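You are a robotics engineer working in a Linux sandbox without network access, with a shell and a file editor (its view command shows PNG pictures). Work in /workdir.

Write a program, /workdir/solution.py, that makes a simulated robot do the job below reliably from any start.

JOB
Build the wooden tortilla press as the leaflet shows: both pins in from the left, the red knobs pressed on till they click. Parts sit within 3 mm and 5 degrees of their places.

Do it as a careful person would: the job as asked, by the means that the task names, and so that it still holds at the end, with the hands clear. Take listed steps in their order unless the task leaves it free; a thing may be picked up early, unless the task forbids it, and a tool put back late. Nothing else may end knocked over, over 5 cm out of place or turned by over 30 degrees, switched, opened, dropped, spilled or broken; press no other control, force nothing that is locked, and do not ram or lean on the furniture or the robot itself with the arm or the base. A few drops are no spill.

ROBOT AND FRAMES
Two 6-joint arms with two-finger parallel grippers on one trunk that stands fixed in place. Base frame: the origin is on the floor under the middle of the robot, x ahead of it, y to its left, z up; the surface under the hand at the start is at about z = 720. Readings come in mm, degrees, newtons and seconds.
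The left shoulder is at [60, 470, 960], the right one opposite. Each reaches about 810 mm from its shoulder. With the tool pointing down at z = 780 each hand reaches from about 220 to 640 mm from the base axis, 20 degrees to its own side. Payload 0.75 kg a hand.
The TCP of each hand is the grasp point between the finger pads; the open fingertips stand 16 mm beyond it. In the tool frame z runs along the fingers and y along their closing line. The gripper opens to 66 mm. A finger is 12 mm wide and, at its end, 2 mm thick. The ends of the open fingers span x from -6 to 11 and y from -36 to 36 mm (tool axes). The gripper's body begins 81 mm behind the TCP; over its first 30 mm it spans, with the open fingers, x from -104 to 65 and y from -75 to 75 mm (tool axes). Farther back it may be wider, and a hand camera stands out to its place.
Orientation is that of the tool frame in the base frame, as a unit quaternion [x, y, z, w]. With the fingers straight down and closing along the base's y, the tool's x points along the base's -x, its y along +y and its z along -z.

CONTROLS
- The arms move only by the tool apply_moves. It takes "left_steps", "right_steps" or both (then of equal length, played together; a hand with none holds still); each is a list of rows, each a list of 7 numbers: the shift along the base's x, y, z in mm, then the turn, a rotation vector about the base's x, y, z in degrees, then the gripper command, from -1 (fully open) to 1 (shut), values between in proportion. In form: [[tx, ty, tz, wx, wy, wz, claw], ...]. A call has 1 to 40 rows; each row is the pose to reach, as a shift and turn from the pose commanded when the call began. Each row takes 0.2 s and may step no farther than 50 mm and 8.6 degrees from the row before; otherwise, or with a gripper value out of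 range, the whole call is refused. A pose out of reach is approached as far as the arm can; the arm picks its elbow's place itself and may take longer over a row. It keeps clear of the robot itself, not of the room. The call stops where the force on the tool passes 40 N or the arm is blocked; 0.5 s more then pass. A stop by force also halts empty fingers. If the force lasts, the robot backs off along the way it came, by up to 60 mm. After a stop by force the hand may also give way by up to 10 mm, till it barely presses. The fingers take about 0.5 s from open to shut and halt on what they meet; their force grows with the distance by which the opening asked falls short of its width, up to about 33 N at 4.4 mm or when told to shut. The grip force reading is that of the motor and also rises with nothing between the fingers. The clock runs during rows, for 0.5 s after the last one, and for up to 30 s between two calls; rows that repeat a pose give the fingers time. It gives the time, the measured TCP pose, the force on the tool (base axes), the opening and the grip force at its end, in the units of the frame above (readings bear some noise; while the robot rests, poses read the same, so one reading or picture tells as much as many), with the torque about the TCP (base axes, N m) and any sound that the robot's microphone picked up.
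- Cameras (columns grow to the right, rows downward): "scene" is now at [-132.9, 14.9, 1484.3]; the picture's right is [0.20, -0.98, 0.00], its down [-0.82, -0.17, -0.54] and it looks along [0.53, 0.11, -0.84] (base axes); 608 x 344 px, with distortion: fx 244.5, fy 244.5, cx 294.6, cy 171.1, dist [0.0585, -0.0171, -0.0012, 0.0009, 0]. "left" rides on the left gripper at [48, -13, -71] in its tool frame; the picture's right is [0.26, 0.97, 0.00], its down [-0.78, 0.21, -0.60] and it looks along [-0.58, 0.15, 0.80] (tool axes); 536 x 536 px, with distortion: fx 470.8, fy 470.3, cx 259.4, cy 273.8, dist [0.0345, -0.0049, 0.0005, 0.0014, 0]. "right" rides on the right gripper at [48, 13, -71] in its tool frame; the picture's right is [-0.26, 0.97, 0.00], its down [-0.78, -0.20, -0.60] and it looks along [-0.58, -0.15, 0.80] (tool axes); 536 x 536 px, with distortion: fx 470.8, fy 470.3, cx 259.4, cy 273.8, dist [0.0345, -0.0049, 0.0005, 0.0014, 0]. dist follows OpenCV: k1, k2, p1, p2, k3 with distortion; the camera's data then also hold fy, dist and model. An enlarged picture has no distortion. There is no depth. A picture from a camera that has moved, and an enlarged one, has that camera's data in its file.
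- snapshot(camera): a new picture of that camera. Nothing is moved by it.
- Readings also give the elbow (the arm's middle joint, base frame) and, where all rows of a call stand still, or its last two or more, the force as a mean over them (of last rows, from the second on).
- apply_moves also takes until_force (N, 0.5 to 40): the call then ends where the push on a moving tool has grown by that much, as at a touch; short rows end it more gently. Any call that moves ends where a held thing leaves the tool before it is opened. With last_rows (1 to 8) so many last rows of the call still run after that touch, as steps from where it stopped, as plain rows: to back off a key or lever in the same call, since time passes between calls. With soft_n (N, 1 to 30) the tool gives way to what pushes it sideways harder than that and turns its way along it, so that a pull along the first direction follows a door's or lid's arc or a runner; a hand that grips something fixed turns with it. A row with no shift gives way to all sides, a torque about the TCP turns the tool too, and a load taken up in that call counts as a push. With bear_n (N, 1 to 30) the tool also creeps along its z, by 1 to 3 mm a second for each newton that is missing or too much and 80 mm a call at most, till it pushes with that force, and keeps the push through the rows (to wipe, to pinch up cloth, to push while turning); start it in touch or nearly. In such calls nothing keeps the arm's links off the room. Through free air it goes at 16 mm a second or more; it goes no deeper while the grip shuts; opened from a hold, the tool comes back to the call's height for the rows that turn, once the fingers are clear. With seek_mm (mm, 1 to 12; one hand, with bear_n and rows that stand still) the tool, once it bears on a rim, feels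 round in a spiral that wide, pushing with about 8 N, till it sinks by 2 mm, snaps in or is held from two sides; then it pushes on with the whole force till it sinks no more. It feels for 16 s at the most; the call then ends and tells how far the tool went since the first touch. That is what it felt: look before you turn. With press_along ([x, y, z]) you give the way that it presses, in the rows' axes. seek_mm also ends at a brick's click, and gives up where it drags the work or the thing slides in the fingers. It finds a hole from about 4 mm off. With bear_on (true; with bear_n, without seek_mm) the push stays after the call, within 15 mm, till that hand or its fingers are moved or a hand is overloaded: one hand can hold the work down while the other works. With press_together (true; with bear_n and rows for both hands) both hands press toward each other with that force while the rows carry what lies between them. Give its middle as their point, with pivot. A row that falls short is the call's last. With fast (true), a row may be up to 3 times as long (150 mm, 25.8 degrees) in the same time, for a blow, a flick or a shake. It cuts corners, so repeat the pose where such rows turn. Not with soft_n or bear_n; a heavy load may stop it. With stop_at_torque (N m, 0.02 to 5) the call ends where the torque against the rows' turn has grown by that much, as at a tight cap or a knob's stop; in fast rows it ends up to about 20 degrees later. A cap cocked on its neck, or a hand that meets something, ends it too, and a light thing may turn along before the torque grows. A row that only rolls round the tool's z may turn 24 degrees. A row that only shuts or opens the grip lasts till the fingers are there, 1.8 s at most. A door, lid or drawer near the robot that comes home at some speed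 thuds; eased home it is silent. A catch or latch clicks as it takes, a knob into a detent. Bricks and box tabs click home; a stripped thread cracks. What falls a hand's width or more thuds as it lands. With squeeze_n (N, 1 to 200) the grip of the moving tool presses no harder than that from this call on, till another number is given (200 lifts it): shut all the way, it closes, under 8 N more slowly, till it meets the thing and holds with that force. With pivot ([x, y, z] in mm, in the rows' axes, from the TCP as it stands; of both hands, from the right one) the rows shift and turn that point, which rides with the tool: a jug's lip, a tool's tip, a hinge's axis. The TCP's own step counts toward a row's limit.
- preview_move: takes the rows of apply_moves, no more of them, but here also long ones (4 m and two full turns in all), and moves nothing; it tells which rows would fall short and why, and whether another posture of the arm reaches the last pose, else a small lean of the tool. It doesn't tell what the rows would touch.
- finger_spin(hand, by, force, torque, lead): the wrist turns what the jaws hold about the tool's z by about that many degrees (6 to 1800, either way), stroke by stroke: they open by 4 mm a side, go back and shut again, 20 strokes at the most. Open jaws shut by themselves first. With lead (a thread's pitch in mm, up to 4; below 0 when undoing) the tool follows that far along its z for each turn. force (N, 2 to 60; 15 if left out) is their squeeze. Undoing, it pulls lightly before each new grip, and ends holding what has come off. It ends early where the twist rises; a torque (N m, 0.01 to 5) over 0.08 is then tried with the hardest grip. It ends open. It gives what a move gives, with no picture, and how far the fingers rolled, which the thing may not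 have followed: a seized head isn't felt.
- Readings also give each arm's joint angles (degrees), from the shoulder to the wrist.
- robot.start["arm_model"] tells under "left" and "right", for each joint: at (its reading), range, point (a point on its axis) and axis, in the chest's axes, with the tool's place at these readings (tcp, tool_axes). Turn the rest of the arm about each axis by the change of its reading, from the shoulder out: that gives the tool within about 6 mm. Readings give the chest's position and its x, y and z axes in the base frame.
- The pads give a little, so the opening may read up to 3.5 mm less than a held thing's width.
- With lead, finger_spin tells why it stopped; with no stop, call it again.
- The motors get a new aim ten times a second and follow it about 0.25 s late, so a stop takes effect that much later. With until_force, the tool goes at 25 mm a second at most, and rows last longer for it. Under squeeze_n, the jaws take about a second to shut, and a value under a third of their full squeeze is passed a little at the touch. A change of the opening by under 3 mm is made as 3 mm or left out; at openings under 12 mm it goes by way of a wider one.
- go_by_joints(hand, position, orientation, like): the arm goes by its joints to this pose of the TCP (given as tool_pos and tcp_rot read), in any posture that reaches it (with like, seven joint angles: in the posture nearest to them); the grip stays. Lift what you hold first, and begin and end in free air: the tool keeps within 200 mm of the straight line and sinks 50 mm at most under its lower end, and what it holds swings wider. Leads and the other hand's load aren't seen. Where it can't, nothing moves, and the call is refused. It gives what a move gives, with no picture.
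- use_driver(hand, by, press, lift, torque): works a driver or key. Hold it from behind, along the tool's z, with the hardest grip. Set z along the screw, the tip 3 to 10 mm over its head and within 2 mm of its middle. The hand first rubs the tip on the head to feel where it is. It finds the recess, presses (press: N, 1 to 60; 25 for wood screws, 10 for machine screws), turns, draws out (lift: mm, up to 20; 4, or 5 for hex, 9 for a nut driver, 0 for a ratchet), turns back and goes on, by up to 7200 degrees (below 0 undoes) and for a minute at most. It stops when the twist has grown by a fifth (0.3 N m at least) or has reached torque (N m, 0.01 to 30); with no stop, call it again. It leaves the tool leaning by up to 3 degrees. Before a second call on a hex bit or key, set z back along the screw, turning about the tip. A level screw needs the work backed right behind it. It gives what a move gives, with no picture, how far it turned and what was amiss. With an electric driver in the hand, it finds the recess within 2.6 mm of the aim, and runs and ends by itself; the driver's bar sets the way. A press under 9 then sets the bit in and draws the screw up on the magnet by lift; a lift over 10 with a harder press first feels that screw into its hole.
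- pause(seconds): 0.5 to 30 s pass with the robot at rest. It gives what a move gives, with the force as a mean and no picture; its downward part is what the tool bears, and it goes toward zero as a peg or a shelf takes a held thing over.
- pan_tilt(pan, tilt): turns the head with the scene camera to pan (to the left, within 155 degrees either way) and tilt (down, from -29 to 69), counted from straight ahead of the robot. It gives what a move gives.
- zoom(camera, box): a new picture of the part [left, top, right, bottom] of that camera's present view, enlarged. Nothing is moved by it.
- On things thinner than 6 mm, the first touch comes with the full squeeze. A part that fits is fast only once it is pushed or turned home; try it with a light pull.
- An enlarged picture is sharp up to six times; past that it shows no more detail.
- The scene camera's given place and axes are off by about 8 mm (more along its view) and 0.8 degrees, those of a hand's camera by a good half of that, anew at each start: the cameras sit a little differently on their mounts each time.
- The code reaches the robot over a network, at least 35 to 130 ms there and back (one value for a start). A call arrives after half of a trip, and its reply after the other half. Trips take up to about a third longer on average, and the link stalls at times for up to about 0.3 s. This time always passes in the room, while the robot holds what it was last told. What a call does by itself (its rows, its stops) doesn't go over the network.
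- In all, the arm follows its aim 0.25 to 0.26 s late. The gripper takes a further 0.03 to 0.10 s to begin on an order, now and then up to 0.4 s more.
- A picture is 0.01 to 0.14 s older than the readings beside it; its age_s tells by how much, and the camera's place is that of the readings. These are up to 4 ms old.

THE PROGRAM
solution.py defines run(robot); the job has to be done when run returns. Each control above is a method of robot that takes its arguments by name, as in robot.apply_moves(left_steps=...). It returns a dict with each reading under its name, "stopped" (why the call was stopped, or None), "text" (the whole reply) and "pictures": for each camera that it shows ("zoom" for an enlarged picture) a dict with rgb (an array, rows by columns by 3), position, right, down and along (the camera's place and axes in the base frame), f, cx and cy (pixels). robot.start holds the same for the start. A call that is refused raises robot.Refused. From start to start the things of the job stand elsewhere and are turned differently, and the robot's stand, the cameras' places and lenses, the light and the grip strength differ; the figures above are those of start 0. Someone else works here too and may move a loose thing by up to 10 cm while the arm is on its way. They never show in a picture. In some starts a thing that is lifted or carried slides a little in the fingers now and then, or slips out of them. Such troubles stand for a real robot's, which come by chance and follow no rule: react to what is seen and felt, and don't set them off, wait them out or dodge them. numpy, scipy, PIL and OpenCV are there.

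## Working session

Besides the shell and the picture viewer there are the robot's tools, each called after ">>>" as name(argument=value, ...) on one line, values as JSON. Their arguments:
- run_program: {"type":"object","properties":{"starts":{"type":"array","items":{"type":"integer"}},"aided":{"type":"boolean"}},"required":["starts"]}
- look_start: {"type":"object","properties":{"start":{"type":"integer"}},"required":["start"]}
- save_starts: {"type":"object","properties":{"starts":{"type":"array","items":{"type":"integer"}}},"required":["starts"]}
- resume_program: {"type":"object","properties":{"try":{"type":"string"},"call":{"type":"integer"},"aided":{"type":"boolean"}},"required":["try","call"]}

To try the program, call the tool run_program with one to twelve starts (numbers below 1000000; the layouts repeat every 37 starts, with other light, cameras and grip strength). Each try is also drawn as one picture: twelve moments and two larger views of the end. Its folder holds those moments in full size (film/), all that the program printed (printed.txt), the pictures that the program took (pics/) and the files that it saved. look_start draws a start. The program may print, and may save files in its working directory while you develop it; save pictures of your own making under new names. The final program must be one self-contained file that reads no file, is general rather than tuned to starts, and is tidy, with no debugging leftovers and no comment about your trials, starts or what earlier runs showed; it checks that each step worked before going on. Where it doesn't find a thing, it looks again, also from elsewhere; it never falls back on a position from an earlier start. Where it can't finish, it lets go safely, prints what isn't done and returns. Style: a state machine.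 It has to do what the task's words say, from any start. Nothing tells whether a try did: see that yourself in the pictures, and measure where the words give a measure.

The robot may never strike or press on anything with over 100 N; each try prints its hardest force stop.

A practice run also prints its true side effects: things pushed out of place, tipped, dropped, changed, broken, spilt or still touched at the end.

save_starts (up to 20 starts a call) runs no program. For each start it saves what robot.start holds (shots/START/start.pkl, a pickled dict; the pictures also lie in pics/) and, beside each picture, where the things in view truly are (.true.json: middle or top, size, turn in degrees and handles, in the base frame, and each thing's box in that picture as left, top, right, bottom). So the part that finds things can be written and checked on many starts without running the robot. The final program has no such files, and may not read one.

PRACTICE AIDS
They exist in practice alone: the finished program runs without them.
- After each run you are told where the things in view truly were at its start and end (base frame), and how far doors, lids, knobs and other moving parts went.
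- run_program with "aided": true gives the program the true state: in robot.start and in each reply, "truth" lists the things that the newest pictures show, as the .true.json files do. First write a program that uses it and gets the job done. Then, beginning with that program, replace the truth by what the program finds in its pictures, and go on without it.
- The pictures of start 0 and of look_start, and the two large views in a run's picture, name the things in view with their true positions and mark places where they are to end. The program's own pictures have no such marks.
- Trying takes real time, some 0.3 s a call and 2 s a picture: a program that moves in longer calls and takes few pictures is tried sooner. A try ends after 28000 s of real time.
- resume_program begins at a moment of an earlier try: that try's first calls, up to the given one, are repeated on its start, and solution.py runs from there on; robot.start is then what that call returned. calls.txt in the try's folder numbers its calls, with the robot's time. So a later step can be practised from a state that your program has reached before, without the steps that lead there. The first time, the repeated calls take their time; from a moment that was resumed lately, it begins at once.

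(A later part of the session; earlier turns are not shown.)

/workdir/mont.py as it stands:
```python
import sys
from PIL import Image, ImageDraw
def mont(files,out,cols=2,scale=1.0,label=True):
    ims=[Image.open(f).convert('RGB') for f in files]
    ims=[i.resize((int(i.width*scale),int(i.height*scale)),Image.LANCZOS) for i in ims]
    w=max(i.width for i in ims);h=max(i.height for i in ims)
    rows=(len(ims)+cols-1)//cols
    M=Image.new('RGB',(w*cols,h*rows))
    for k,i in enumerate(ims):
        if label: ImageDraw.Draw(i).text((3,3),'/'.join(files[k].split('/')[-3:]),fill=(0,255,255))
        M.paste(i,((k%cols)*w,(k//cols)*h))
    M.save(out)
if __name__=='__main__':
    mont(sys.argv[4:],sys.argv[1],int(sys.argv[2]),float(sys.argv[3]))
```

View /workdir/runs/004_start1/film.png

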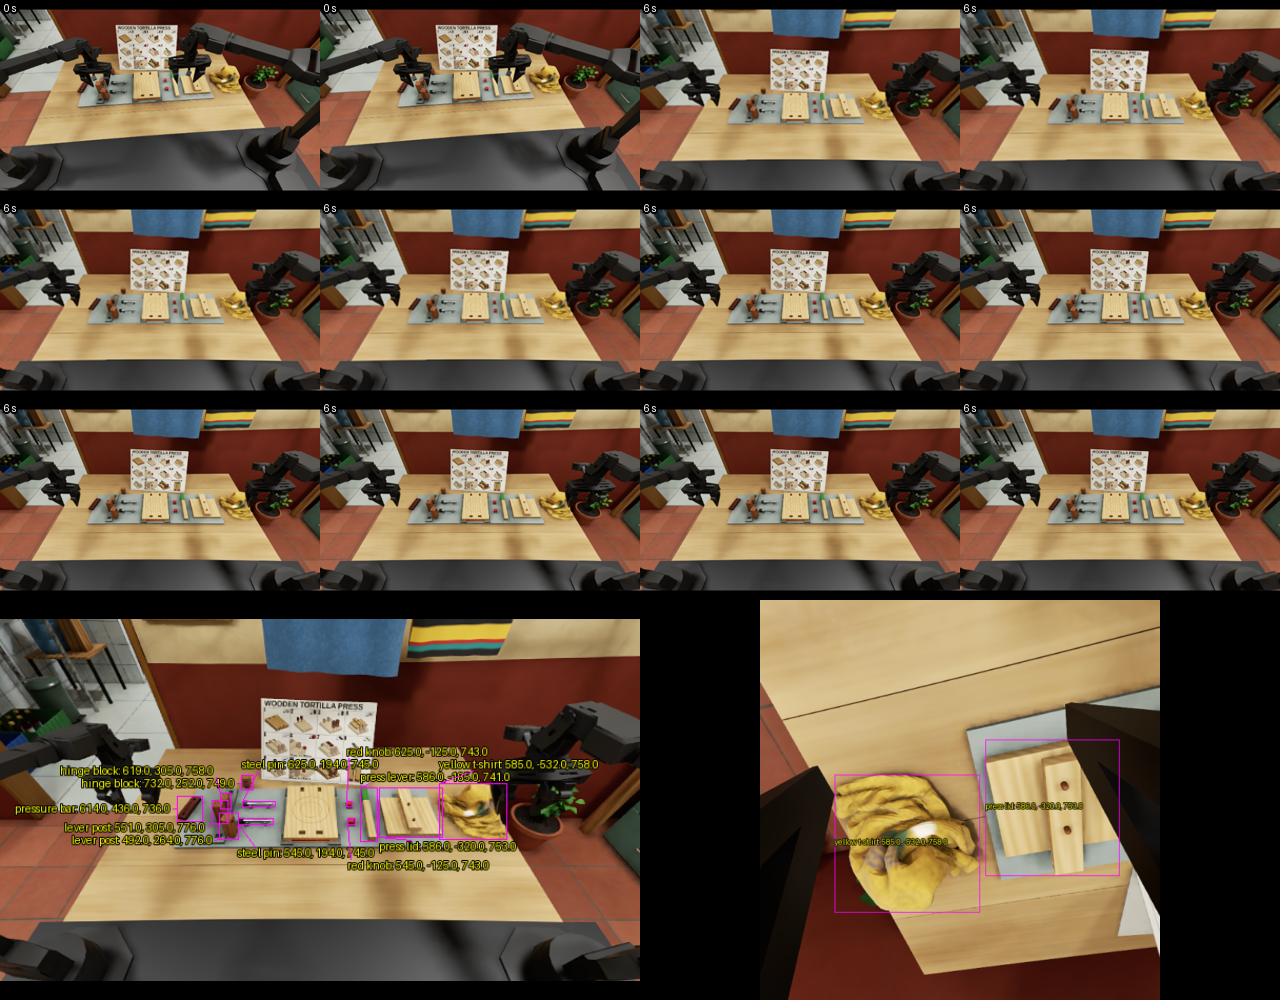

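```bash
mkdir -p /workdir/dev; cd /workdir/dev; cat > kin.py <<'E'
import numpy as np
from scipy.spatial.transform import Rotation as Rot
SH={'left':np.array([60.,470,960]),'right':np.array([60.,-470,960])}
SG={'left':-1,'right':1}
L1=np.hypot(300,59.55);A1=np.arctan2(300,59.55);L2=300.;L3=199.7
def rx(a):c,s=np.cos(a),np.sin(a);return np.array([[1,0,0],[0,c,-s],[0,s,c]])
def ry(a):c,s=np.cos(a),np.sin(a);return np.array([[c,0,s],[0,1,0],[-s,0,c]])
def rz(a):c,s=np.cos(a),np.sin(a);return np.array([[c,-s,0],[s,c,0],[0,0,1]])
TOOL=np.array([[0,0,1.],[0,1,0],[-1,0,0]])  # link frame (x along) -> tool axes
def fk(h,q,full=False):
    q=np.radians(q);s=SG[h]
    R0=rz(s*q[0]);e=SH[h]+R0@ry(q[1]-A1)@[L1,0,0]
    R=R0@ry(q[1]+q[2]-np.pi/2);w=e+R@[L2,0,0]
    R=R@rx(s*q[3])@ry(q[4])@rx(s*q[5])
    p=w+R@[L3,0,0]
    return (p,R@TOOL,e,w) if full else (p,R@TOOL)
def ik(h,p,R,like=None):
    s=SG[h];w=p-L3*R[:,2]-SH[h]
    az=np.arctan2(w[1],w[0]);r=np.hypot(w[0],w[1]);d=np.linalg.norm(w)
    if d>L1+L2-0.01: return None
    el=np.arctan2(w[2],r)+np.arccos((L1*L1+d*d-L2*L2)/(2*L1*d))
    bend=np.pi-np.arccos((L1*L1+L2*L2-d*d)/(2*L1*L2))
    q1=A1-el;q2=np.pi/2-q1-(el-bend)
    M=(rz(az)@ry(q1+q2-np.pi/2)).T@R@TOOL.T
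    b=np.arccos(np.clip(M[0,0],-1,1));a=np.arctan2(M[1,0],-M[2,0]);c=np.arctan2(M[0,1],M[0,2])
    wrap=lambda x:(x+180)%360-180
    sols=[wrap(np.degrees([s*az,q1,q2,s*a,b,s*c])),wrap(np.degrees([s*az,q1,q2,s*(a+np.pi),-b,s*(c+np.pi)]))]
    if like is None: like=np.array([0,0,0,0,45,sols[0][5]])
    return min(sols,key=lambda q:np.abs(q-like)[3:5].sum())
def q6(r,h): return np.delete(np.array(r[h+'_joint angles']),2)
def pose(r,h): return np.array(r[h+'_tool_pos']),Rot.from_quat(r[h+'_tcp_rot']).as_matrix()
def toolR(az,tilt,roll=0):
    "fingers lean by tilt from straight down toward azimuth az; roll about the tool's z"
    return rz(np.radians(az))@ry(-np.radians(tilt))@np.diag([-1.,1,-1])@rz(np.radians(roll))
E
cd ..; python3 - <<'E'
import sys;sys.path.insert(0,'dev')
from kin import *
import pickle
np.set_printoptions(precision=2,suppress=True)
for s in range(8):
    d=pickle.load(open(f'shots/{s}/start.pkl','rb'))
    for h in('left','right'):
        q=np.delete(d['arm_model'][h]['at'],2);p,R=fk(h,q);P,Rr=pose(d,h)
        print(h,p-P,np.degrees(Rot.from_matrix(R@Rr.T).as_rotvec()),ik(h,P,Rr)-q, p-[0,0,960]-d['arm_model'][h]['tcp'])
        c=d['pictures'][h];print('   cam',Rr.T@(c['position']-P),(Rr.T@np.array([c['right'],c['down'],c['along']]).T).T.round(4).tolist(),c['f'],c['cx'],c['cy'],c['dist'])
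E
```

```text
left [-0.11 -0.02 -0.04] [-0.03  0.11 -0.01] [-0.02 -0.05  0.05  0.05 -0.1  -0.01] [-0.11 -0.02  0.06]
   cam [ 47.51 -13.01 -70.39] [[0.2558, 0.9668, -0.0009], [-0.7765, 0.2049, -0.5959], [-0.5759, 0.1532, 0.8031]] 470.8 259.4 273.8 [ 0.03 -0.    0.    0.    0.  ]
right [ 0.06 -0.04  0.  ] [-0.06  0.04  0.08] [ 0.   -0.06  0.09  0.01 -0.1   0.08] [-0.14 -0.04  0.1 ]
   cam [ 48.02  12.28 -71.45] [[-0.2562, 0.9666, 0.0005], [-0.7756, -0.2052, -0.597], [-0.5769, -0.1534, 0.8022]] 470.8 259.4 273.8 [ 0.03 -0.    0.    0.    0.  ]
left [-0.07  0.12  0.2 ] [-0.02  0.11 -0.09] [ 0.05 -0.02  0.07 -0.08 -0.12  0.16] [-0.07  0.02  0.1 ]
   cam [ 47.67 -12.67 -70.7 ] [[0.2538, 0.9672, -0.002], [-0.7765, 0.2027, -0.5965], [-0.5765, 0.153, 0.8025]] 470.8 259.4 273.8 [ 0.03 -0.    0.    0.    0.  ]
right [-0.18  0.01  0.16] [-0.06 -0.01  0.02] [-0.04 -0.01  0.04  0.05 -0.08 -0.03] [-0.08  0.01  0.06]
   cam [ 48.5   12.47 -71.59] [[-0.2579, 0.9661, -0.0013], [-0.7742, -0.2076, -0.5978], [-0.5779, -0.1532, 0.8016]] 470.8 259.4 273.8 [ 0.03 -0.    0.    0.    0.  ]
left [-0.06  0.1   0.04] [0.05 0.06 0.01] [ 0.01 -0.04  0.06 -0.   -0.1  -0.01] [-0.06 -0.    0.04]
   cam [ 48.14 -13.03 -70.42] [[0.2554, 0.9668, -0.002], [-0.7761, 0.2039, -0.5966], [-0.5763, 0.154, 0.8026]] 470.8 259.4 273.8 [ 0.03 -0.    0.    0.    0.  ]
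right [-0.15  0.15 -0.03] [0.07 0.08 0.02] [ 0.02 -0.01  0.01 -0.1  -0.01  0.05] [-0.15 -0.05  0.07]
   cam [ 48.15  12.88 -71.35] [[-0.258, 0.9661, -0.0018], [-0.776, -0.2083, -0.5952], [-0.5754, -0.1522, 0.8036]] 470.8 259.4 273.8 [ 0.03 -0.    0.    0.    0.  ]
left [-0.47  0.21 -0.02] [-0.05  0.09  0.  ] [ 0.06 -0.03  0.03  0.03 -0.1   0.05] [-0.07  0.01  0.08]
   cam [ 48.25 -12.8  -70.28] [[0.2571, 0.9664, -0.0004], [-0.7753, 0.2062, -0.597], [-0.5768, 0.1538, 0.8022]] 470.8 259.4 273.8 [ 0.03 -0.    0.    0.    0.  ]
right [-0.07  0.16  0.02] [-0.02 -0.03  0.07] [-0.04 -0.03  0.04  0.04 -0.02  0.03] [-0.07 -0.04  0.02]
   cam [ 48.27  12.58 -71.45] [[-0.255, 0.9669, -0.0013], [-0.7745, -0.2051, -0.5984], [-0.5788, -0.1517, 0.8013]] 470.8 259.4 273.8 [ 0.03 -0.    0.    0.    0.  ]
left [ 0.07 -0.04 -0.01] [-0.    0.01 -0.07] [-0.02 -0.01  0.01  0.01 -0.01  0.06] [-0.03 -0.04 -0.01]
   cam [ 48.47 -13.09 -70.12] [[0.2563, 0.9666, -0.0005], [-0.7754, 0.2054, -0.5971], [-0.5771, 0.1534, 0.8022]] 470.8 259.4 273.8 [ 0.03 -0.    0.    0.    0.  ]
right [ 0.   -0.06 -0.14] [-0.07 -0.03  0.02] [-0.02 -0.02  0.    0.06 -0.02 -0.01] [-0.1   0.04  0.06]
   cam [ 48.15  12.78 -71.35] [[-0.2558, 0.9668, 0.0003], [-0.7749, -0.2048, -0.5979], [-0.5779, -0.1532, 0.8016]] 470.8 259.4 273.8 [ 0.03 -0.    0.    0.    0.  ]
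left [ 0.02 -0.07 -0.05] [ 0.01 -0.   -0.01] [-0.01 -0.02  0.02  0.01 -0.01  0.  ] [-0.08  0.03  0.05]
   cam [ 47.5  -12.69 -70.15] [[0.2562, 0.9666, -0.0001], [-0.7749, 0.2053, -0.5978], [-0.5778, 0.1532, 0.8017]] 470.8 259.4 273.8 [ 0.03 -0.    0.    0.    0.  ]
right [-0.13  0.13  0.06] [-0.08  0.03  0.03] [-0.04 -0.06  0.09  0.03 -0.11 -0.02] [-0.03  0.03  0.06]
   cam [ 48.09  12.93 -71.51] [[-0.2566, 0.9665, 0.0012], [-0.7753, -0.2051, -0.5974], [-0.5771, -0.1542, 0.802]] 470.8 259.4 273.8 [ 0.03 -0.    0.    0.    0.  ]
left [-0.01  0.16  0.03] [ 0.04  0.14 -0.02] [ 0.05 -0.07  0.09 -0.06 -0.16  0.07] [-0.11 -0.04  0.03]
   cam [ 47.4  -12.63 -70.42] [[0.2559, 0.9667, -0.0], [-0.7765, 0.2055, -0.5956], [-0.5758, 0.1524, 0.8033]] 470.8 259.4 273.8 [ 0.03 -0.    0.    0.    0.  ]
right [-0.01  0.17  0.07] [-0.05  0.11  0.05] [ 0.01 -0.11  0.19 -0.05 -0.18  0.06] [-0.11 -0.03  0.07]
   cam [ 48.2   12.88 -71.74] [[-0.2569, 0.9664, 0.0017], [-0.7758, -0.2051, -0.5968], [-0.5763, -0.1546, 0.8024]] 470.8 259.4 273.8 [ 0.03 -0.    0.    0.    0.  ]
left [-0.15  0.05  0.05] [ 0.    0.14 -0.03] [ 0.04 -0.04  0.07 -0.11 -0.12  0.05] [-0.05 -0.05  0.05]
   cam [ 47.6  -12.59 -70.34] [[0.2566, 0.9665, 0.0], [-0.777, 0.2063, -0.5946], [-0.5747, 0.1525, 0.804]] 470.8 259.4 273.8 [ 0.03 -0.    0.    0.    0.  ]
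right [-0.02 -0.1   0.03] [-0.03  0.06 -0.  ] [ 0.02 -0.03  0.05 -0.02 -0.08  0.02] [-0.12  0.    0.03]
   cam [ 47.85  12.38 -71.75] [[-0.2562, 0.9667, 0.0014], [-0.7762, -0.2049, -0.5961], [-0.5759, -0.1538, 0.8029]] 470.8 259.4 273.8 [ 0.03 -0.    0.    0.    0.  ]
```

```bash
cd /workdir/dev; cat > mv.py <<'E'
import json,time
class Bot:
    def __init__(s,robot):
        s.robot=robot;s.r=robot.start;s.n=0
        s.cmd={h:list(pose(s.r,h)) for h in SH};s.g={h:-1 for h in SH}
        s.f=open('log.jsonl','w')
    def call(s,name,**k):
        r=getattr(s.robot,name)(**k);s.n+=1
        if 'left_tool_pos' in r: s.r=r
        d={a:b for a,b in s.r.items() if a not in('pictures','text','arm_model','truth')}
        d.update(n=s.n,name=name,args=k,text=r['text'] if r['stopped'] else '',truth=r.get('truth'),cmd={h:[s.cmd[h][0].tolist(),s.cmd[h][1].tolist()] for h in SH})
        s.f.write(json.dumps(d,default=lambda x:x.tolist())+'\n');s.f.flush()
        return r
    def path(s,h,poses,g=None,**k):
        p0,R0=s.cmd[h]
        if g is not None:s.g[h]=g
        rows=[[*(p-p0),*np.degrees(Rot.from_matrix(R@R0.T).as_rotvec()),s.g[h]] for p,R in poses]
        s.cmd[h]=list(poses[-1])
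        return s.call('apply_moves',**{h+'_steps':[[float(x) for x in r] for r in rows]},**k)
    def go(s,h,p,R,g=None,v=35,hold=1,**k):
        p0,R0=s.cmd[h];p=np.array(p,float);rv=Rot.from_matrix(R@R0.T).as_rotvec()
        n=int(max(1,np.ceil(np.linalg.norm(p-p0)/v),np.ceil(np.degrees(np.linalg.norm(rv))/7)))
        P=[(p0+(p-p0)*t,Rot.from_rotvec(rv*t).as_matrix()@R0) for t in np.arange(1,n+1)/n]
        P=P+[P[-1]]*hold
        for i in range(0,len(P),40): r=s.path(h,P[i:i+40],g,**k)
        if r['stopped']: print('stopped',r['stopped'])
        return r
    def snap(s,c): return s.call('snapshot',camera=c)
    def zoom(s,c,b): return s.call('zoom',camera=c,box=b)
E
cat > e1.py <<'E'
def run(robot):
    b=Bot(robot)
    b.call('pan_tilt',pan=0,tilt=48)
    V={'left':[([430,330,900],0,10),([470,200,880],-10,15),([440,60,870],-25,15),([520,30,850],-30,35),([580,50,840],-35,48),([560,190,830],-60,40),([520,190,800],-20,20),([520,250,900],-20,20),([580,400,830],0,10),([400,400,950],0,10)],
       'right':[([450,-330,900],0,10),([480,-200,870],10,15),([500,-130,810],20,25),([570,-130,810],20,40),([440,-30,860],30,20),([540,-30,830],35,45),([540,-130,830],70,55),([520,-240,850],80,35),([600,-250,870],-60,30),([560,-400,830],60,30),([560,-330,830],0,30),([400,-400,950],0,10)]}
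    for h in V:
        for p,az,t in V[h]:
            R=toolR(az,t)
            if ik(h,np.array(p,float),R) is None: print('no',p);continue
            b.go(h,p,R,hold=3);b.snap(h)
    for x in range(150,430,60):
        b.zoom('scene',[x,150,x+100,207]);b.zoom('scene',[x,185,x+100,242])
E
cat kin.py mv.py e1.py > ../solution.py
```

```text
(no output)
```

>>> run_program(starts=[1])

```text
start 1: the program ran to its end; ended at 56 s after 55 calls; force stops 0; side effects: none; picture: runs/005_start1/film.png
truly, at the start (base frame, mm): hinge block middle [732.0, 252.0, 749.0], turned -5.0 degrees; hinge block middle [619.0, 305.0, 758.0], turned -90.0 degrees; lever post middle [551.0, 305.0, 776.0], turned -90.0 degrees; lever post middle [492.0, 264.0, 776.0], turned 70.0 degrees; press lid middle [586.0, -320.0, 753.0], turned -90.0 degrees; pressure bar middle [614.0, 436.0, 736.0], turned -104.0 degrees; press lever middle [586.0, -185.0, 741.0], turned -90.0 degrees; steel pin middle [625.0, 194.0, 745.0], turned -2.0 degrees; steel pin middle [545.0, 194.0, 745.0], turned -2.0 degrees; red knob middle [625.0, -125.0, 743.0], turned -94.0 degrees; red knob middle [545.0, -125.0, 743.0], turned -93.0 degrees; press base middle [585.0, 10.0, 743.0], turned -90.0 degrees; tortilla press board middle [585.0, 10.0, 733.0], turned -90.0 degrees
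truly, at the end (base frame, mm): hinge block middle [732.0, 252.0, 749.0], turned -5.0 degrees; hinge block middle [619.0, 305.0, 758.0], turned -90.0 degrees; lever post middle [551.0, 305.0, 776.0], turned -90.0 degrees; lever post middle [492.0, 264.0, 776.0], turned 70.0 degrees; press lid middle [586.0, -320.0, 753.0], turned -90.0 degrees; pressure bar middle [614.0, 436.0, 736.0], turned -104.0 degrees; press lever middle [586.0, -185.0, 741.0], turned -90.0 degrees; steel pin middle [625.0, 194.0, 745.0], turned 0.0 degrees; steel pin middle [545.0, 194.0, 745.0], turned 0.0 degrees; red knob middle [625.0, -125.0, 743.0], turned -90.0 degrees; red knob middle [545.0, -125.0, 743.0], turned -90.0 degrees; yellow t-shirt middle [585.0, -532.0, 758.0], its own corners (two of the hem, then the upper outer ends) [[587.0, -605.0, 721.0], [577.0, -544.0, 721.0], [671.0, -477.0, 721.0], [505.0, -586.0, 721.0]], the middle of its top edge [587.0, -452.0, 732.0], 18% lying open
```

```bash
cd /workdir; ls runs/005_start1/pics/*.png | xargs -n1 basename | tr '\n' ' '; python3 mont.py m.png 3 1 $(ls runs/005_start1/pics/*_left.png | tail -n +2 | head -9);  python3 mont.py m2.png 4 0.9 $(ls runs/005_start1/pics/*_right.png | tail -n +2)
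```

```text
000_left.png 000_right.png 000_scene.png 003_left.png 006_left.png 008_left.png 010_left.png 013_left.png 015_left.png 017_left.png 020_left.png 022_left.png 024_left.png 027_right.png 029_right.png 032_right.png 034_right.png 036_right.png 039_right.png 041_right.png 043_right.png 046_right.png 048_right.png 051_right.png 053_right.png 054_zoom.png 055_zoom.png 056_zoom.png 057_zoom.png 058_zoom.png 059_zoom.png 060_zoom.png 061_zoom.png 062_zoom.png 063_zoom.png 
```

View /workdir/m.png

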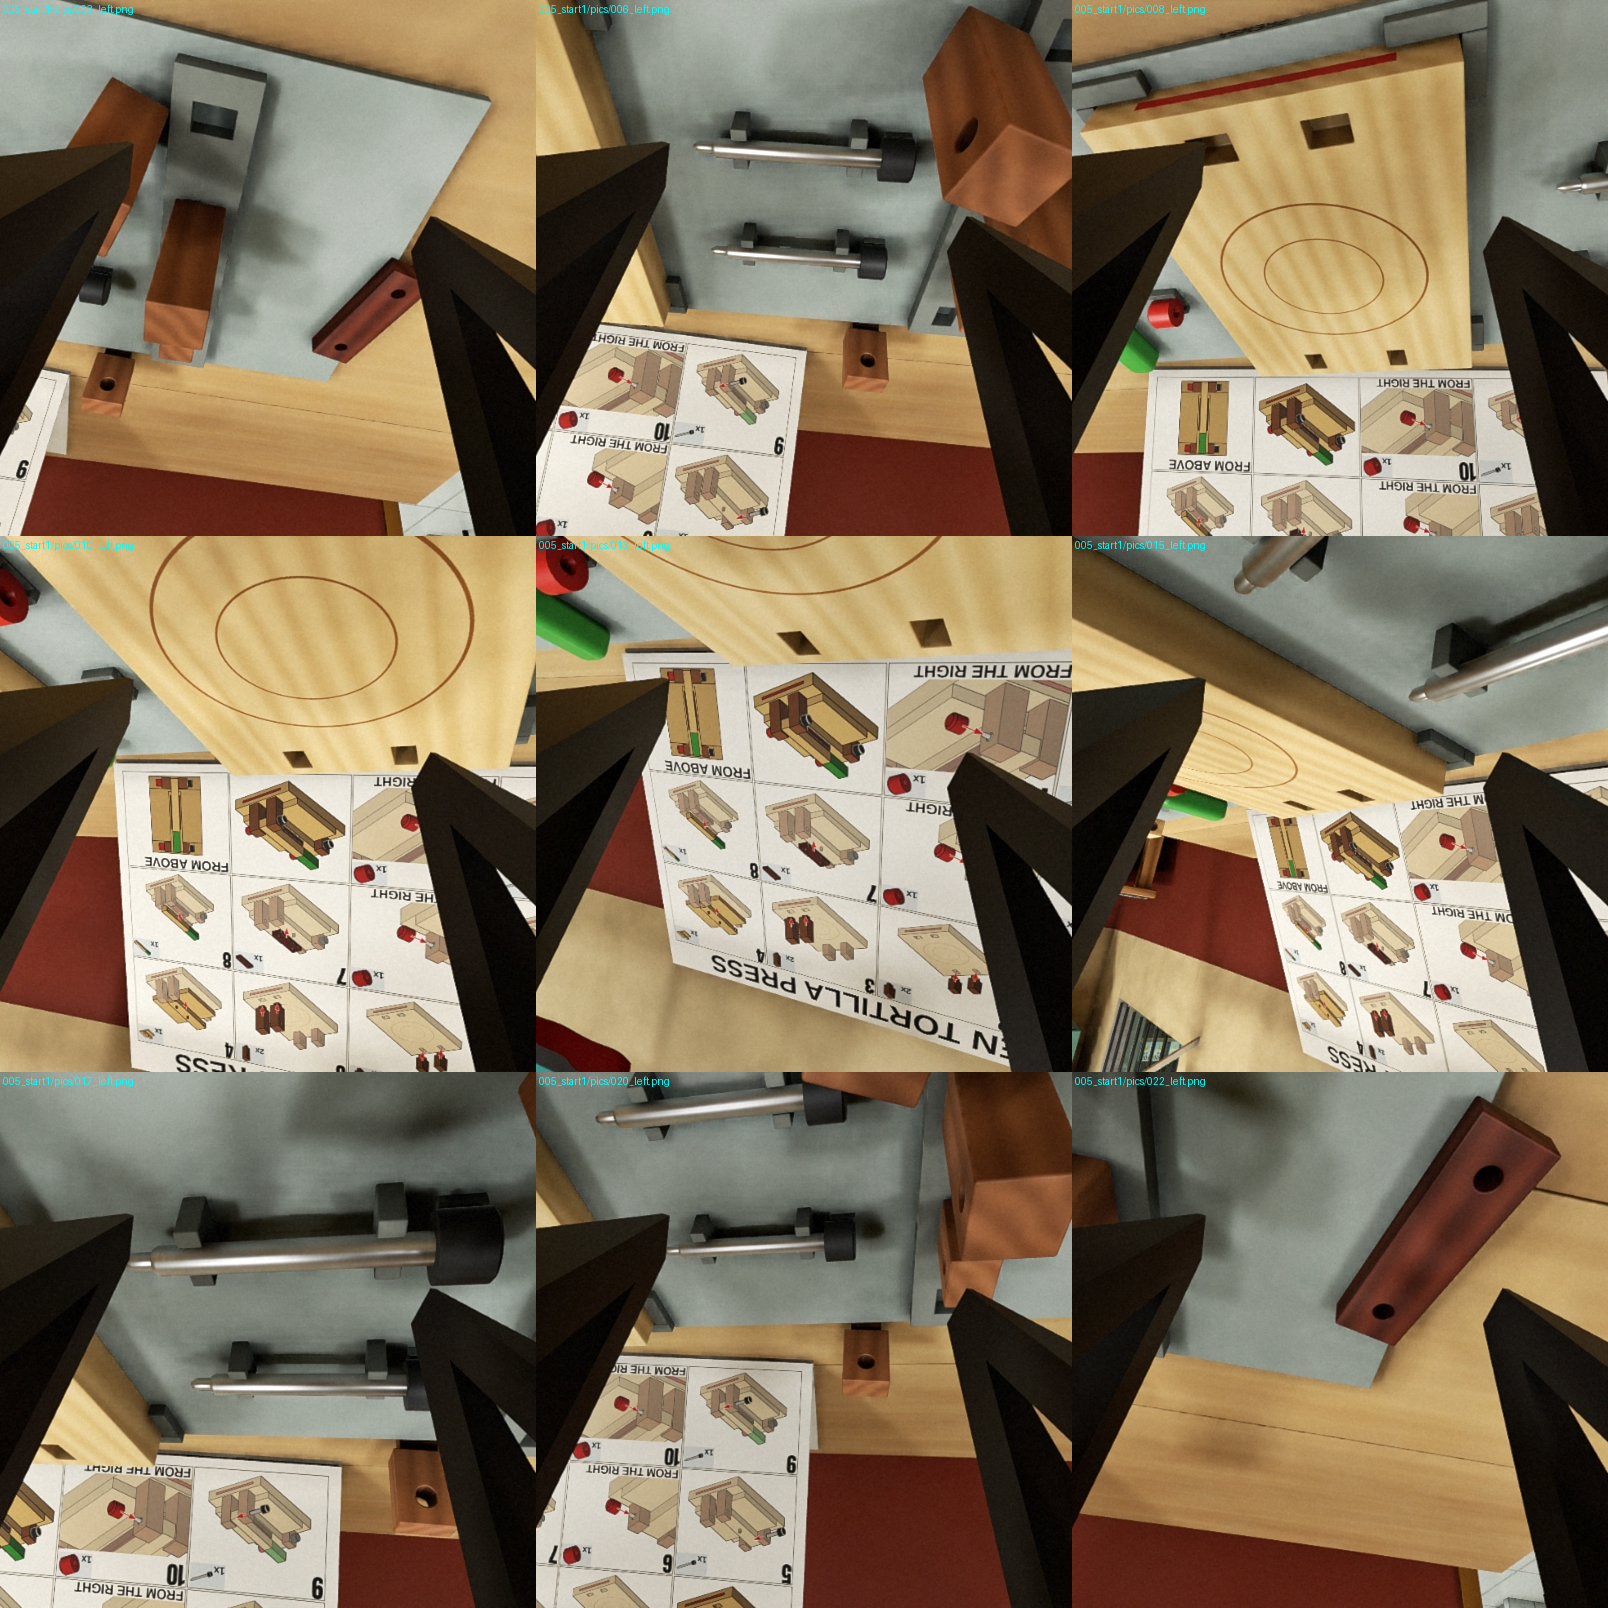

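View /workdir/m2.png

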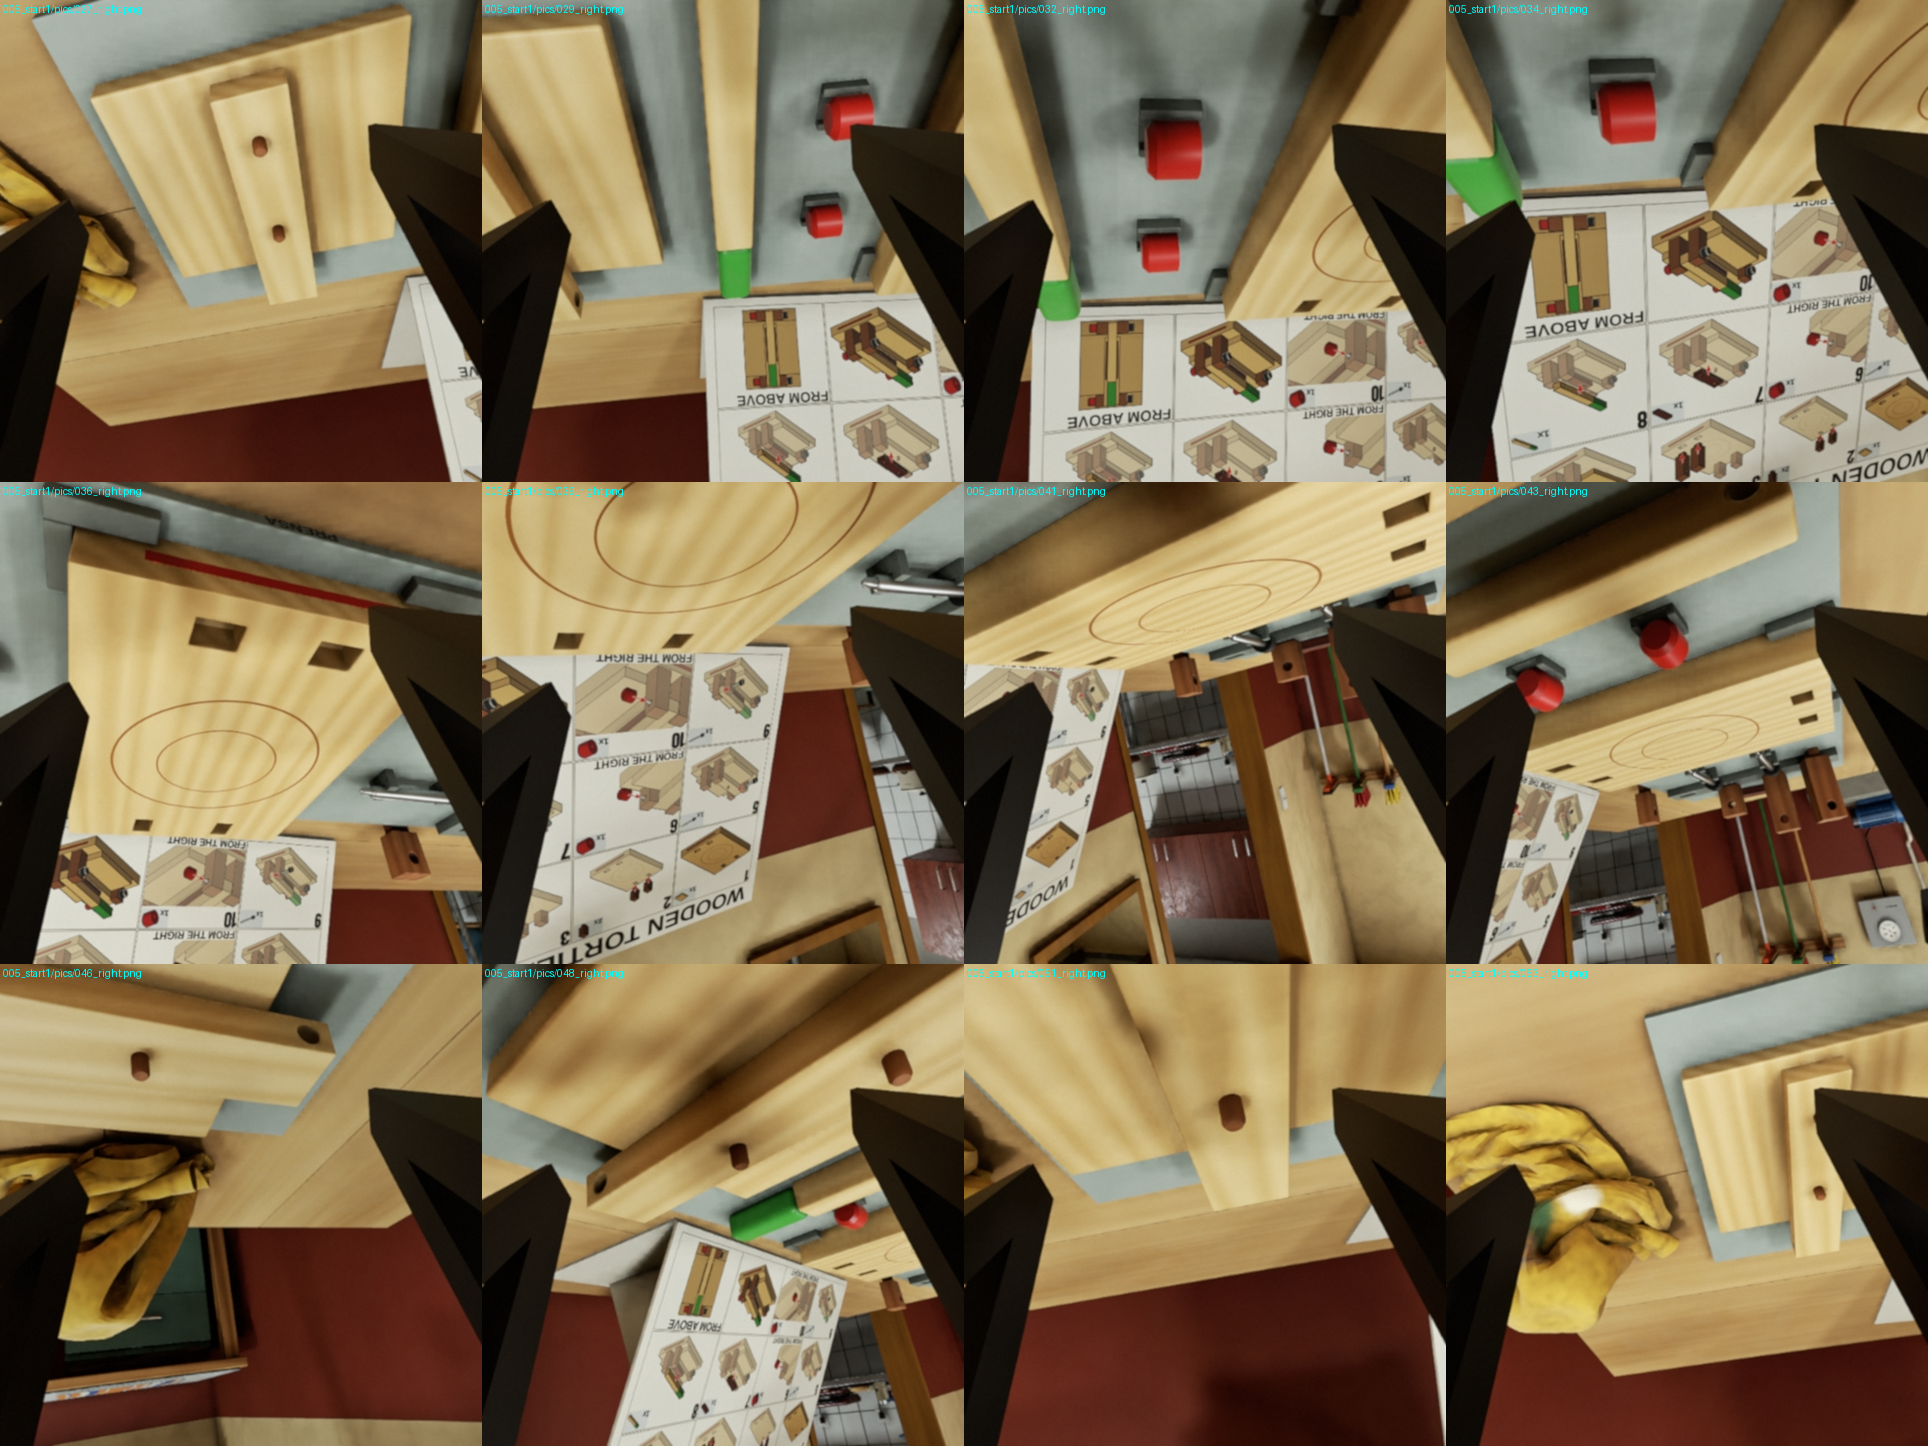

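```bash
cd /workdir/dev; cat > off.py <<'E'
"offline helpers"
import json,cv2,numpy as np,glob,os
from scipy.spatial.transform import Rotation as Rot
from scipy.ndimage import map_coordinates
from scipy.optimize import least_squares
from kin import *
np.set_printoptions(precision=2,suppress=True,linewidth=170)
class View:
    def __init__(s,f):
        j=json.load(open(f[:-4]+'.json'));s.name=f
        im=cv2.imread(f)[:,:,::-1].copy()
        s.K=np.array([[j['f'],0,j['cx']],[0,j.get('fy',j['f']),j['cy']],[0,0,1]])
        if 'dist' in j: im=cv2.undistort(im,s.K,np.array(j['dist'],float))
        s.im=im;s.p=np.array(j['position']);U,_,V=np.linalg.svd(np.array([j['right'],j['down'],j['along']]).T);s.R=U@V
        s.p0=s.p.copy();s.R0=s.R.copy()
        s.L=cv2.GaussianBlur(np.sqrt(im.astype(np.float32)/255+.02),(0,0),.7)
    def proj(s,X,d=None):
        R,p=s.R,s.p
        if d is not None: R=Rot.from_rotvec(d[3:6]/200).as_matrix()@R;p=p+d[:3]
        c=(X-p)@R;z=np.maximum(c[...,2:],1e-3)
        return c[...,:2]/z*[s.K[0,0],s.K[1,1]]+s.K[:2,2]
    def move(s,d): s.R=Rot.from_rotvec(d[3:6]/200).as_matrix()@s.R;s.p=s.p+d[:3]
    def ray(s,uv):
        d=s.R@np.linalg.solve(s.K,[uv[0],uv[1],1]);return d/np.linalg.norm(d)
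    def hit(s,uv,ax,val):
        d=s.ray(uv);return s.p+d*(val-s.p[ax])/d[ax]
def box_edges(lo,hi):
    E=[]
    for a in range(3):
        b,c=(a+1)%3,(a+2)%3
        for u in(lo[b],hi[b]):
            for v in(lo[c],hi[c]):
                p=np.zeros((2,3));p[:,b]=u;p[:,c]=v;p[:,a]=lo[a],hi[a];E.append(p)
    return E
def rect(x0,x1,y0,y1,z):
    P=np.array([[x0,y0,z],[x1,y0,z],[x1,y1,z],[x0,y1,z]],float);return [P[[i,(i+1)%4]] for i in range(4)]
def rectify(v,ax,val,r0,r1,sc,step=10):
    "ax=2: rows -x, cols -y"
    a,b=[(2,1),(2,0),(0,1)][ax]
    A=np.arange(r0[1],r0[0],-1/sc);B=np.arange(r1[1],r1[0],-1/sc)
    X=np.zeros((len(A),len(B),3));X[...,ax]=val;X[...,a]=A[:,None];X[...,b]=B[None]
    uv=v.proj(X).astype(np.float32);im=cv2.remap(v.im,uv[...,0],uv[...,1],cv2.INTER_CUBIC)
    ov=im.copy()
    for t in np.arange(np.ceil(r0[0]/step)*step,r0[1]+.1,step):
        k=int(round((r0[1]-t)*sc));cv2.line(ov,(0,k),(len(B),k),(0,255,255),1);cv2.putText(im,'%g'%t,(0,k-2),0,.35,(0,0,255))
    for t in np.arange(np.ceil(r1[0]/step)*step,r1[1]+.1,step):
        k=int(round((r1[1]-t)*sc));cv2.line(ov,(k,0),(k,len(A)),(0,255,255),1);cv2.putText(im,'%g'%t,(k+2,10),0,.35,(0,0,255))
    return cv2.addWeighted(im,.7,ov,.3,0)
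def save(f,ims,cols=None):
    if not isinstance(ims,list): ims=[ims]
    cols=cols or len(ims);h=max(i.shape[0] for i in ims);w=max(i.shape[1] for i in ims)
    M=np.zeros((h*((len(ims)+cols-1)//cols),w*cols,3),np.uint8)
    for k,i in enumerate(ims): M[k//cols*h:k//cols*h+i.shape[0],k%cols*w:k%cols*w+i.shape[1]]=i
    cv2.imwrite(f,M[:,:,::-1])
def log(run): return [json.loads(l) for l in open(run+'/log.jsonl')]
E
cd ..; python3 mont.py m.png 3 1 runs/005_start1/pics/05[4-9]_zoom.png runs/005_start1/pics/06[0-2]_zoom.png
```

```text
(no output)
```

View /workdir/m.png

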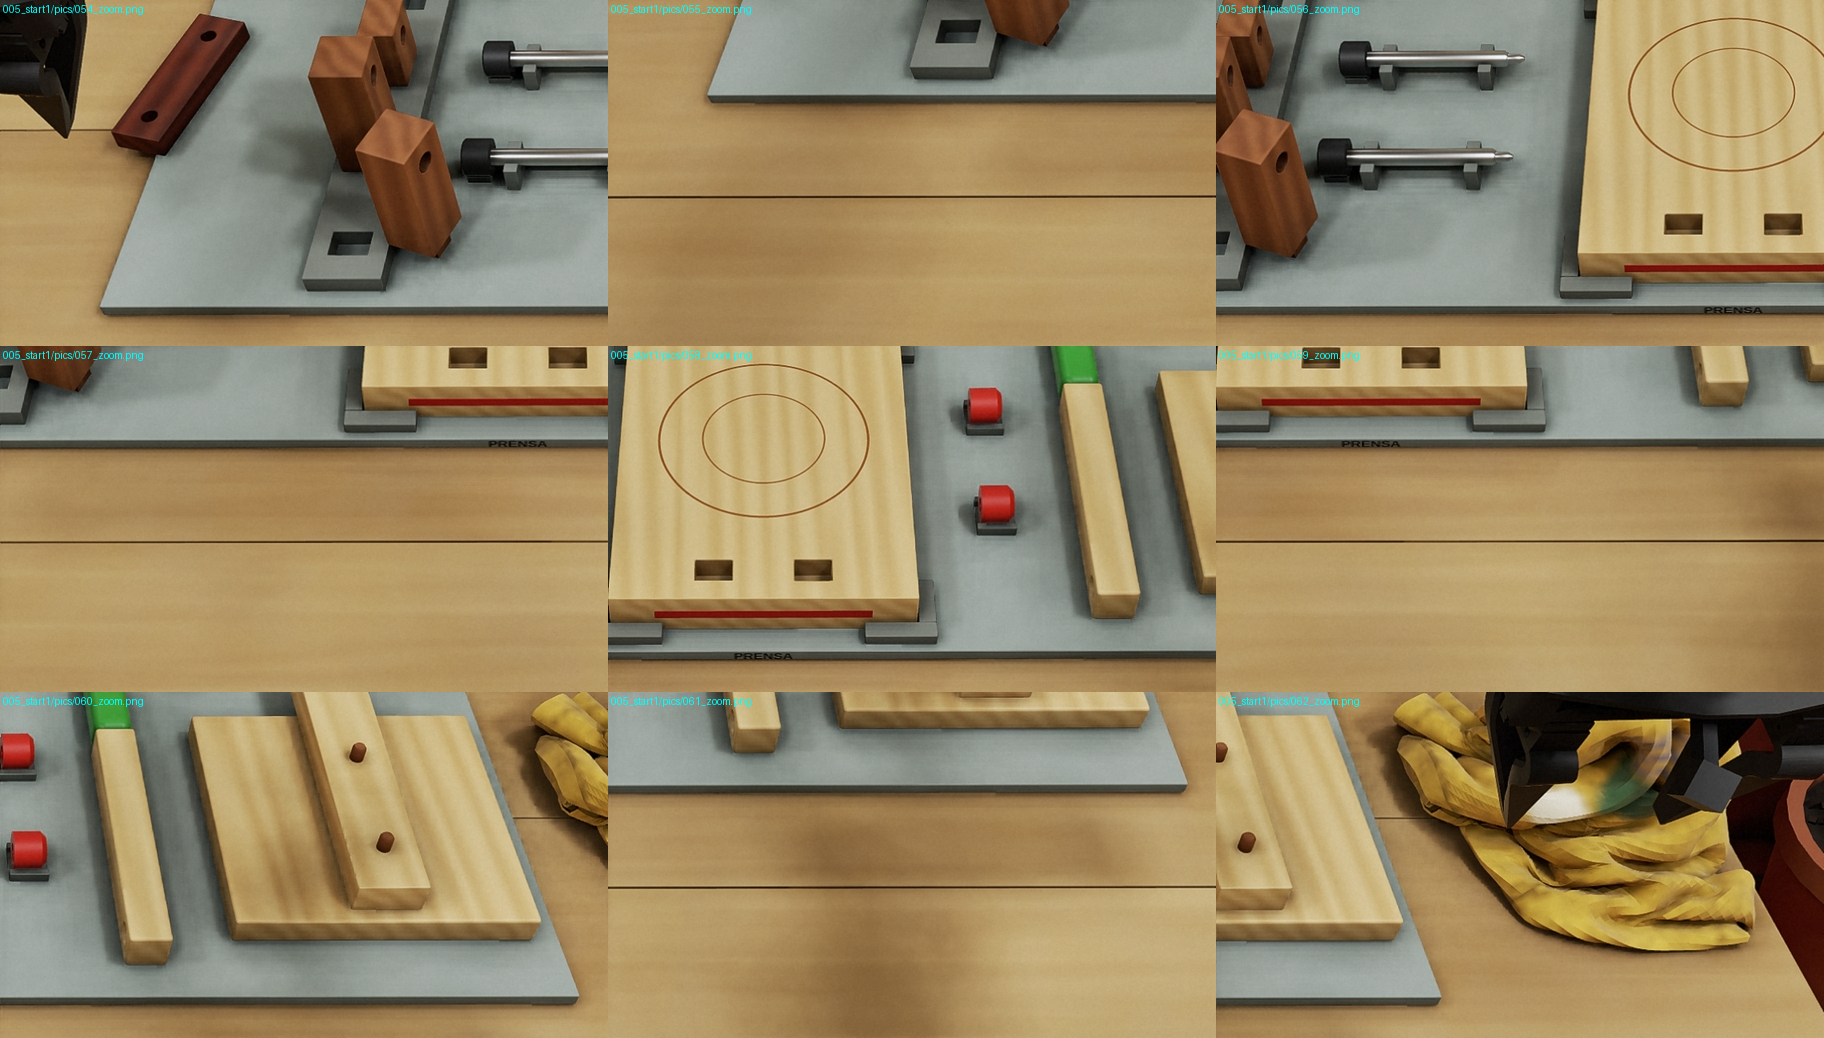

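```bash
cd /workdir/dev; cat >> mv.py <<'E'
    def at(s,c,X,w):
        "zoom of width w px round world point X"
        if c=='scene': P=s.sc
        else:
            P=dict(s.robot.start['pictures'][c]);p0,R0=pose(s.robot.start,c);p,R=pose(s.r,c);M=R@R0.T
            P['position']=p+M@(P['position']-p0)
            for k in('right','down','along'):P[k]=M@P[k]
        d=np.array(X)-P['position'];z=d@P['along'];x,y=d@P['right']/z,d@P['down']/z;k=1+P['dist'][0]*(x*x+y*y)
        u,v=x*k*P['f']+P['cx'],y*k*P['f']+P['cy'];H,W=P['rgb'].shape[:2];h=w*H/W
        u=np.clip(u,w/2,W-w/2);v=np.clip(v,h/2,H-h/2)
        return s.zoom(c,[float(u-w/2),float(v-h/2),float(u+w/2),float(v+h/2)])
    def head(s,pan,tilt):
        s.call('pan_tilt',pan=pan,tilt=tilt);s.sc=s.snap('scene')['pictures']['scene']
    def view(s,h,X,dist,az,tilt,roll=0,w=536):
        R=toolR(az,tilt,roll);cp=np.array([48,13*SG[h],-71.]);al=np.array([-.577,-.153*SG[h],.802])
        p=np.array(X)-R@(cp+al*dist)
        if ik(h,p,R) is None: print('no',h,X,p);return
        print(h,p.round())
        s.go(h,p,R,hold=3);s.at(h,X,536)
        if w<536:s.at(h,X,w)
E
cat > e2.py <<'E'
def run(robot):
    b=Bot(robot);O=np.array([535,-40,0.])
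    b.go('left',[350,450,980],toolR(0,0));b.go('right',[350,-450,980],toolR(0,0))
    b.head(0,45)
    for y in (420,240,0,-200,-350): b.at('scene',O+[0,y,750],100)
    b.at('scene',O+[0,0,750],260)
    blk=[589,453,731]
    b.view('left',blk,170,0,0,0,250);b.view('left',blk,190,-40,15,0,250);b.view('left',blk,190,40,15,0,250)
    b.go('left',[450,300,920],toolR(0,0))
    b.view('left',O+[40,180,745],170,-30,10,0,400)
    b.view('left',O+[-100,0,757],200,-30,0,0,300)
    b.view('left',O+[100,0,757],190,-40,30,0,300)
    b.view('left',O+[0,0,757],330,-30,0,0)
    b.view('left',O+[40,-136,743],260,-70,35,0,150)
    b.go('left',[450,300,920],toolR(0,0))
    b.go('left',[350,450,980],toolR(0,0))
    b.view('right',O+[0,-330,757],330,20,-10,0)
    b.view('right',O+[80,-330,757],200,70,20,0,300)
    b.view('right',O+[-90,-195,740],200,70,20,0,300)
    b.view('right',O+[0,-195,740],350,20,-10,0)
    b.view('right',O+[160,-110,790],200,20,35,0,300)
    b.go('left',[420,150,900],toolR(0,0),g=0.3);b.go('right',[420,-250,880],toolR(90,55));b.snap('right');b.snap('left');b.at('scene',[420,150,980],130)
    b.go('left',[420,150,900],toolR(-90,0),g=1);b.snap('right');b.snap('left');b.at('scene',[420,150,980],130)
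    b.go('left',[420,150,900],toolR(-90,90),g=-1);b.snap('right');b.at('scene',[420,230,900],130)
E
cat kin.py mv.py e2.py > ../solution.py
```

```text
(no output)
```

>>> run_program(starts=[12])

```text
start 12: the program ran to its end; ended at 61 s after 59 calls; force stops 0; side effects: none; picture: runs/006_start12/film.png
truly, at the start (base frame, mm): hinge block middle [589.0, 453.0, 731.0], turned -103.0 degrees; hinge block middle [569.0, 255.0, 758.0], turned -90.0 degrees; lever post middle [501.0, 255.0, 776.0], turned -90.0 degrees; lever post middle [435.0, 255.0, 776.0], turned -90.0 degrees; press lid middle [535.0, -370.0, 753.0], turned -90.0 degrees; pressure bar middle [462.0, 342.0, 736.0], turned 63.0 degrees; press lever middle [536.0, -235.0, 741.0], turned -90.0 degrees; steel pin middle [575.0, 144.0, 745.0], turned -2.0 degrees; steel pin middle [495.0, 144.0, 745.0], turned -2.0 degrees; red knob middle [575.0, -176.0, 743.0], turned -91.0 degrees; red knob middle [495.0, -176.0, 743.0], turned -90.0 degrees; press base middle [535.0, -40.0, 743.0], turned -90.0 degrees; tortilla press board middle [535.0, -40.0, 733.0], turned -90.0 degrees
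truly, at the end (base frame, mm): hinge block middle [589.0, 453.0, 731.0], turned -103.0 degrees; hinge block middle [569.0, 255.0, 758.0], turned -90.0 degrees; lever post middle [533.0, 213.0, 754.0], turned 177.0 degrees; lever post middle [435.0, 255.0, 776.0], turned -90.0 degrees; press lid middle [535.0, -370.0, 753.0], turned -90.0 degrees; pressure bar middle [462.0, 342.0, 736.0], turned 63.0 degrees; press lever middle [536.0, -235.0, 741.0], turned -90.0 degrees; steel pin middle [575.0, 144.0, 745.0], turned 0.0 degrees; steel pin middle [495.0, 144.0, 745.0], turned 0.0 degrees; red knob middle [575.0, -175.0, 743.0], turned -90.0 degrees; red knob middle [495.0, -175.0, 743.0], turned -90.0 degrees; press base middle [534.0, -40.0, 743.0], turned -90.0 degrees; tortilla press board middle [535.0, -40.0, 733.0], turned -90.0 degrees; yellow t-shirt middle [535.0, -582.0, 758.0], its own corners (two of the hem, then the upper outer ends) [[537.0, -655.0, 721.0], [527.0, -594.0, 721.0], [621.0, -527.0, 721.0], [455.0, -636.0, 721.0]], the middle of its top edge [537.0, -502.0, 732.0], 18% lying open; tortilla press leaflet middle [812.0, -35.0, 853.0], turned -89.0 degrees
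left [539. 440. 796.]
left [517. 492. 794.]
left [538. 389. 794.]
left [516. 159. 801.]
left [368. -22. 846.]
left [553.   8. 797.]
no left [535. -40. 757.] [392.92432225  -1.26229239 950.66      ]
left [494. -33. 797.]
right [ 422. -371.  972.]
right [ 566. -452.  818.]
right [ 396. -317.  801.]
right [ 413. -236.  973.]
right [ 589. -170.  825.]
```

```bash
cd /workdir; ls runs/006_start12/pics/*.png | xargs -n1 basename | tr '\n' ' '; F=($(ls runs/006_start12/pics/*.png | tail -n +5)); python3 mont.py m.png 3 1 ${F[@]:0:6}; python3 mont.py m2.png 4 .9 ${F[@]:7:1} ${F[@]:9:1} ${F[@]:11:1} ${F[@]:13:1} ${F[@]:15:1} ${F[@]:17:1} ${F[@]:19:1} ${F[@]:20:1} ${F[@]:22:1} ${F[@]:24:1}  ${F[@]:25:1} ${F[@]:27:1};  python3 mont.py m3.png 4 .9 ${F[@]:28:8}
```

```text
000_left.png 000_right.png 000_scene.png 005_scene.png 006_zoom.png 007_zoom.png 008_zoom.png 009_zoom.png 010_zoom.png 011_zoom.png 013_zoom.png 014_zoom.png 017_zoom.png 018_zoom.png 020_zoom.png 021_zoom.png 025_zoom.png 026_zoom.png 029_zoom.png 030_zoom.png 032_zoom.png 033_zoom.png 035_zoom.png 036_zoom.png 042_zoom.png 045_zoom.png 046_zoom.png 048_zoom.png 049_zoom.png 052_zoom.png 054_zoom.png 055_zoom.png 059_right.png 060_left.png 061_zoom.png 064_right.png 065_left.png 066_zoom.png 068_right.png 069_zoom.png 
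```

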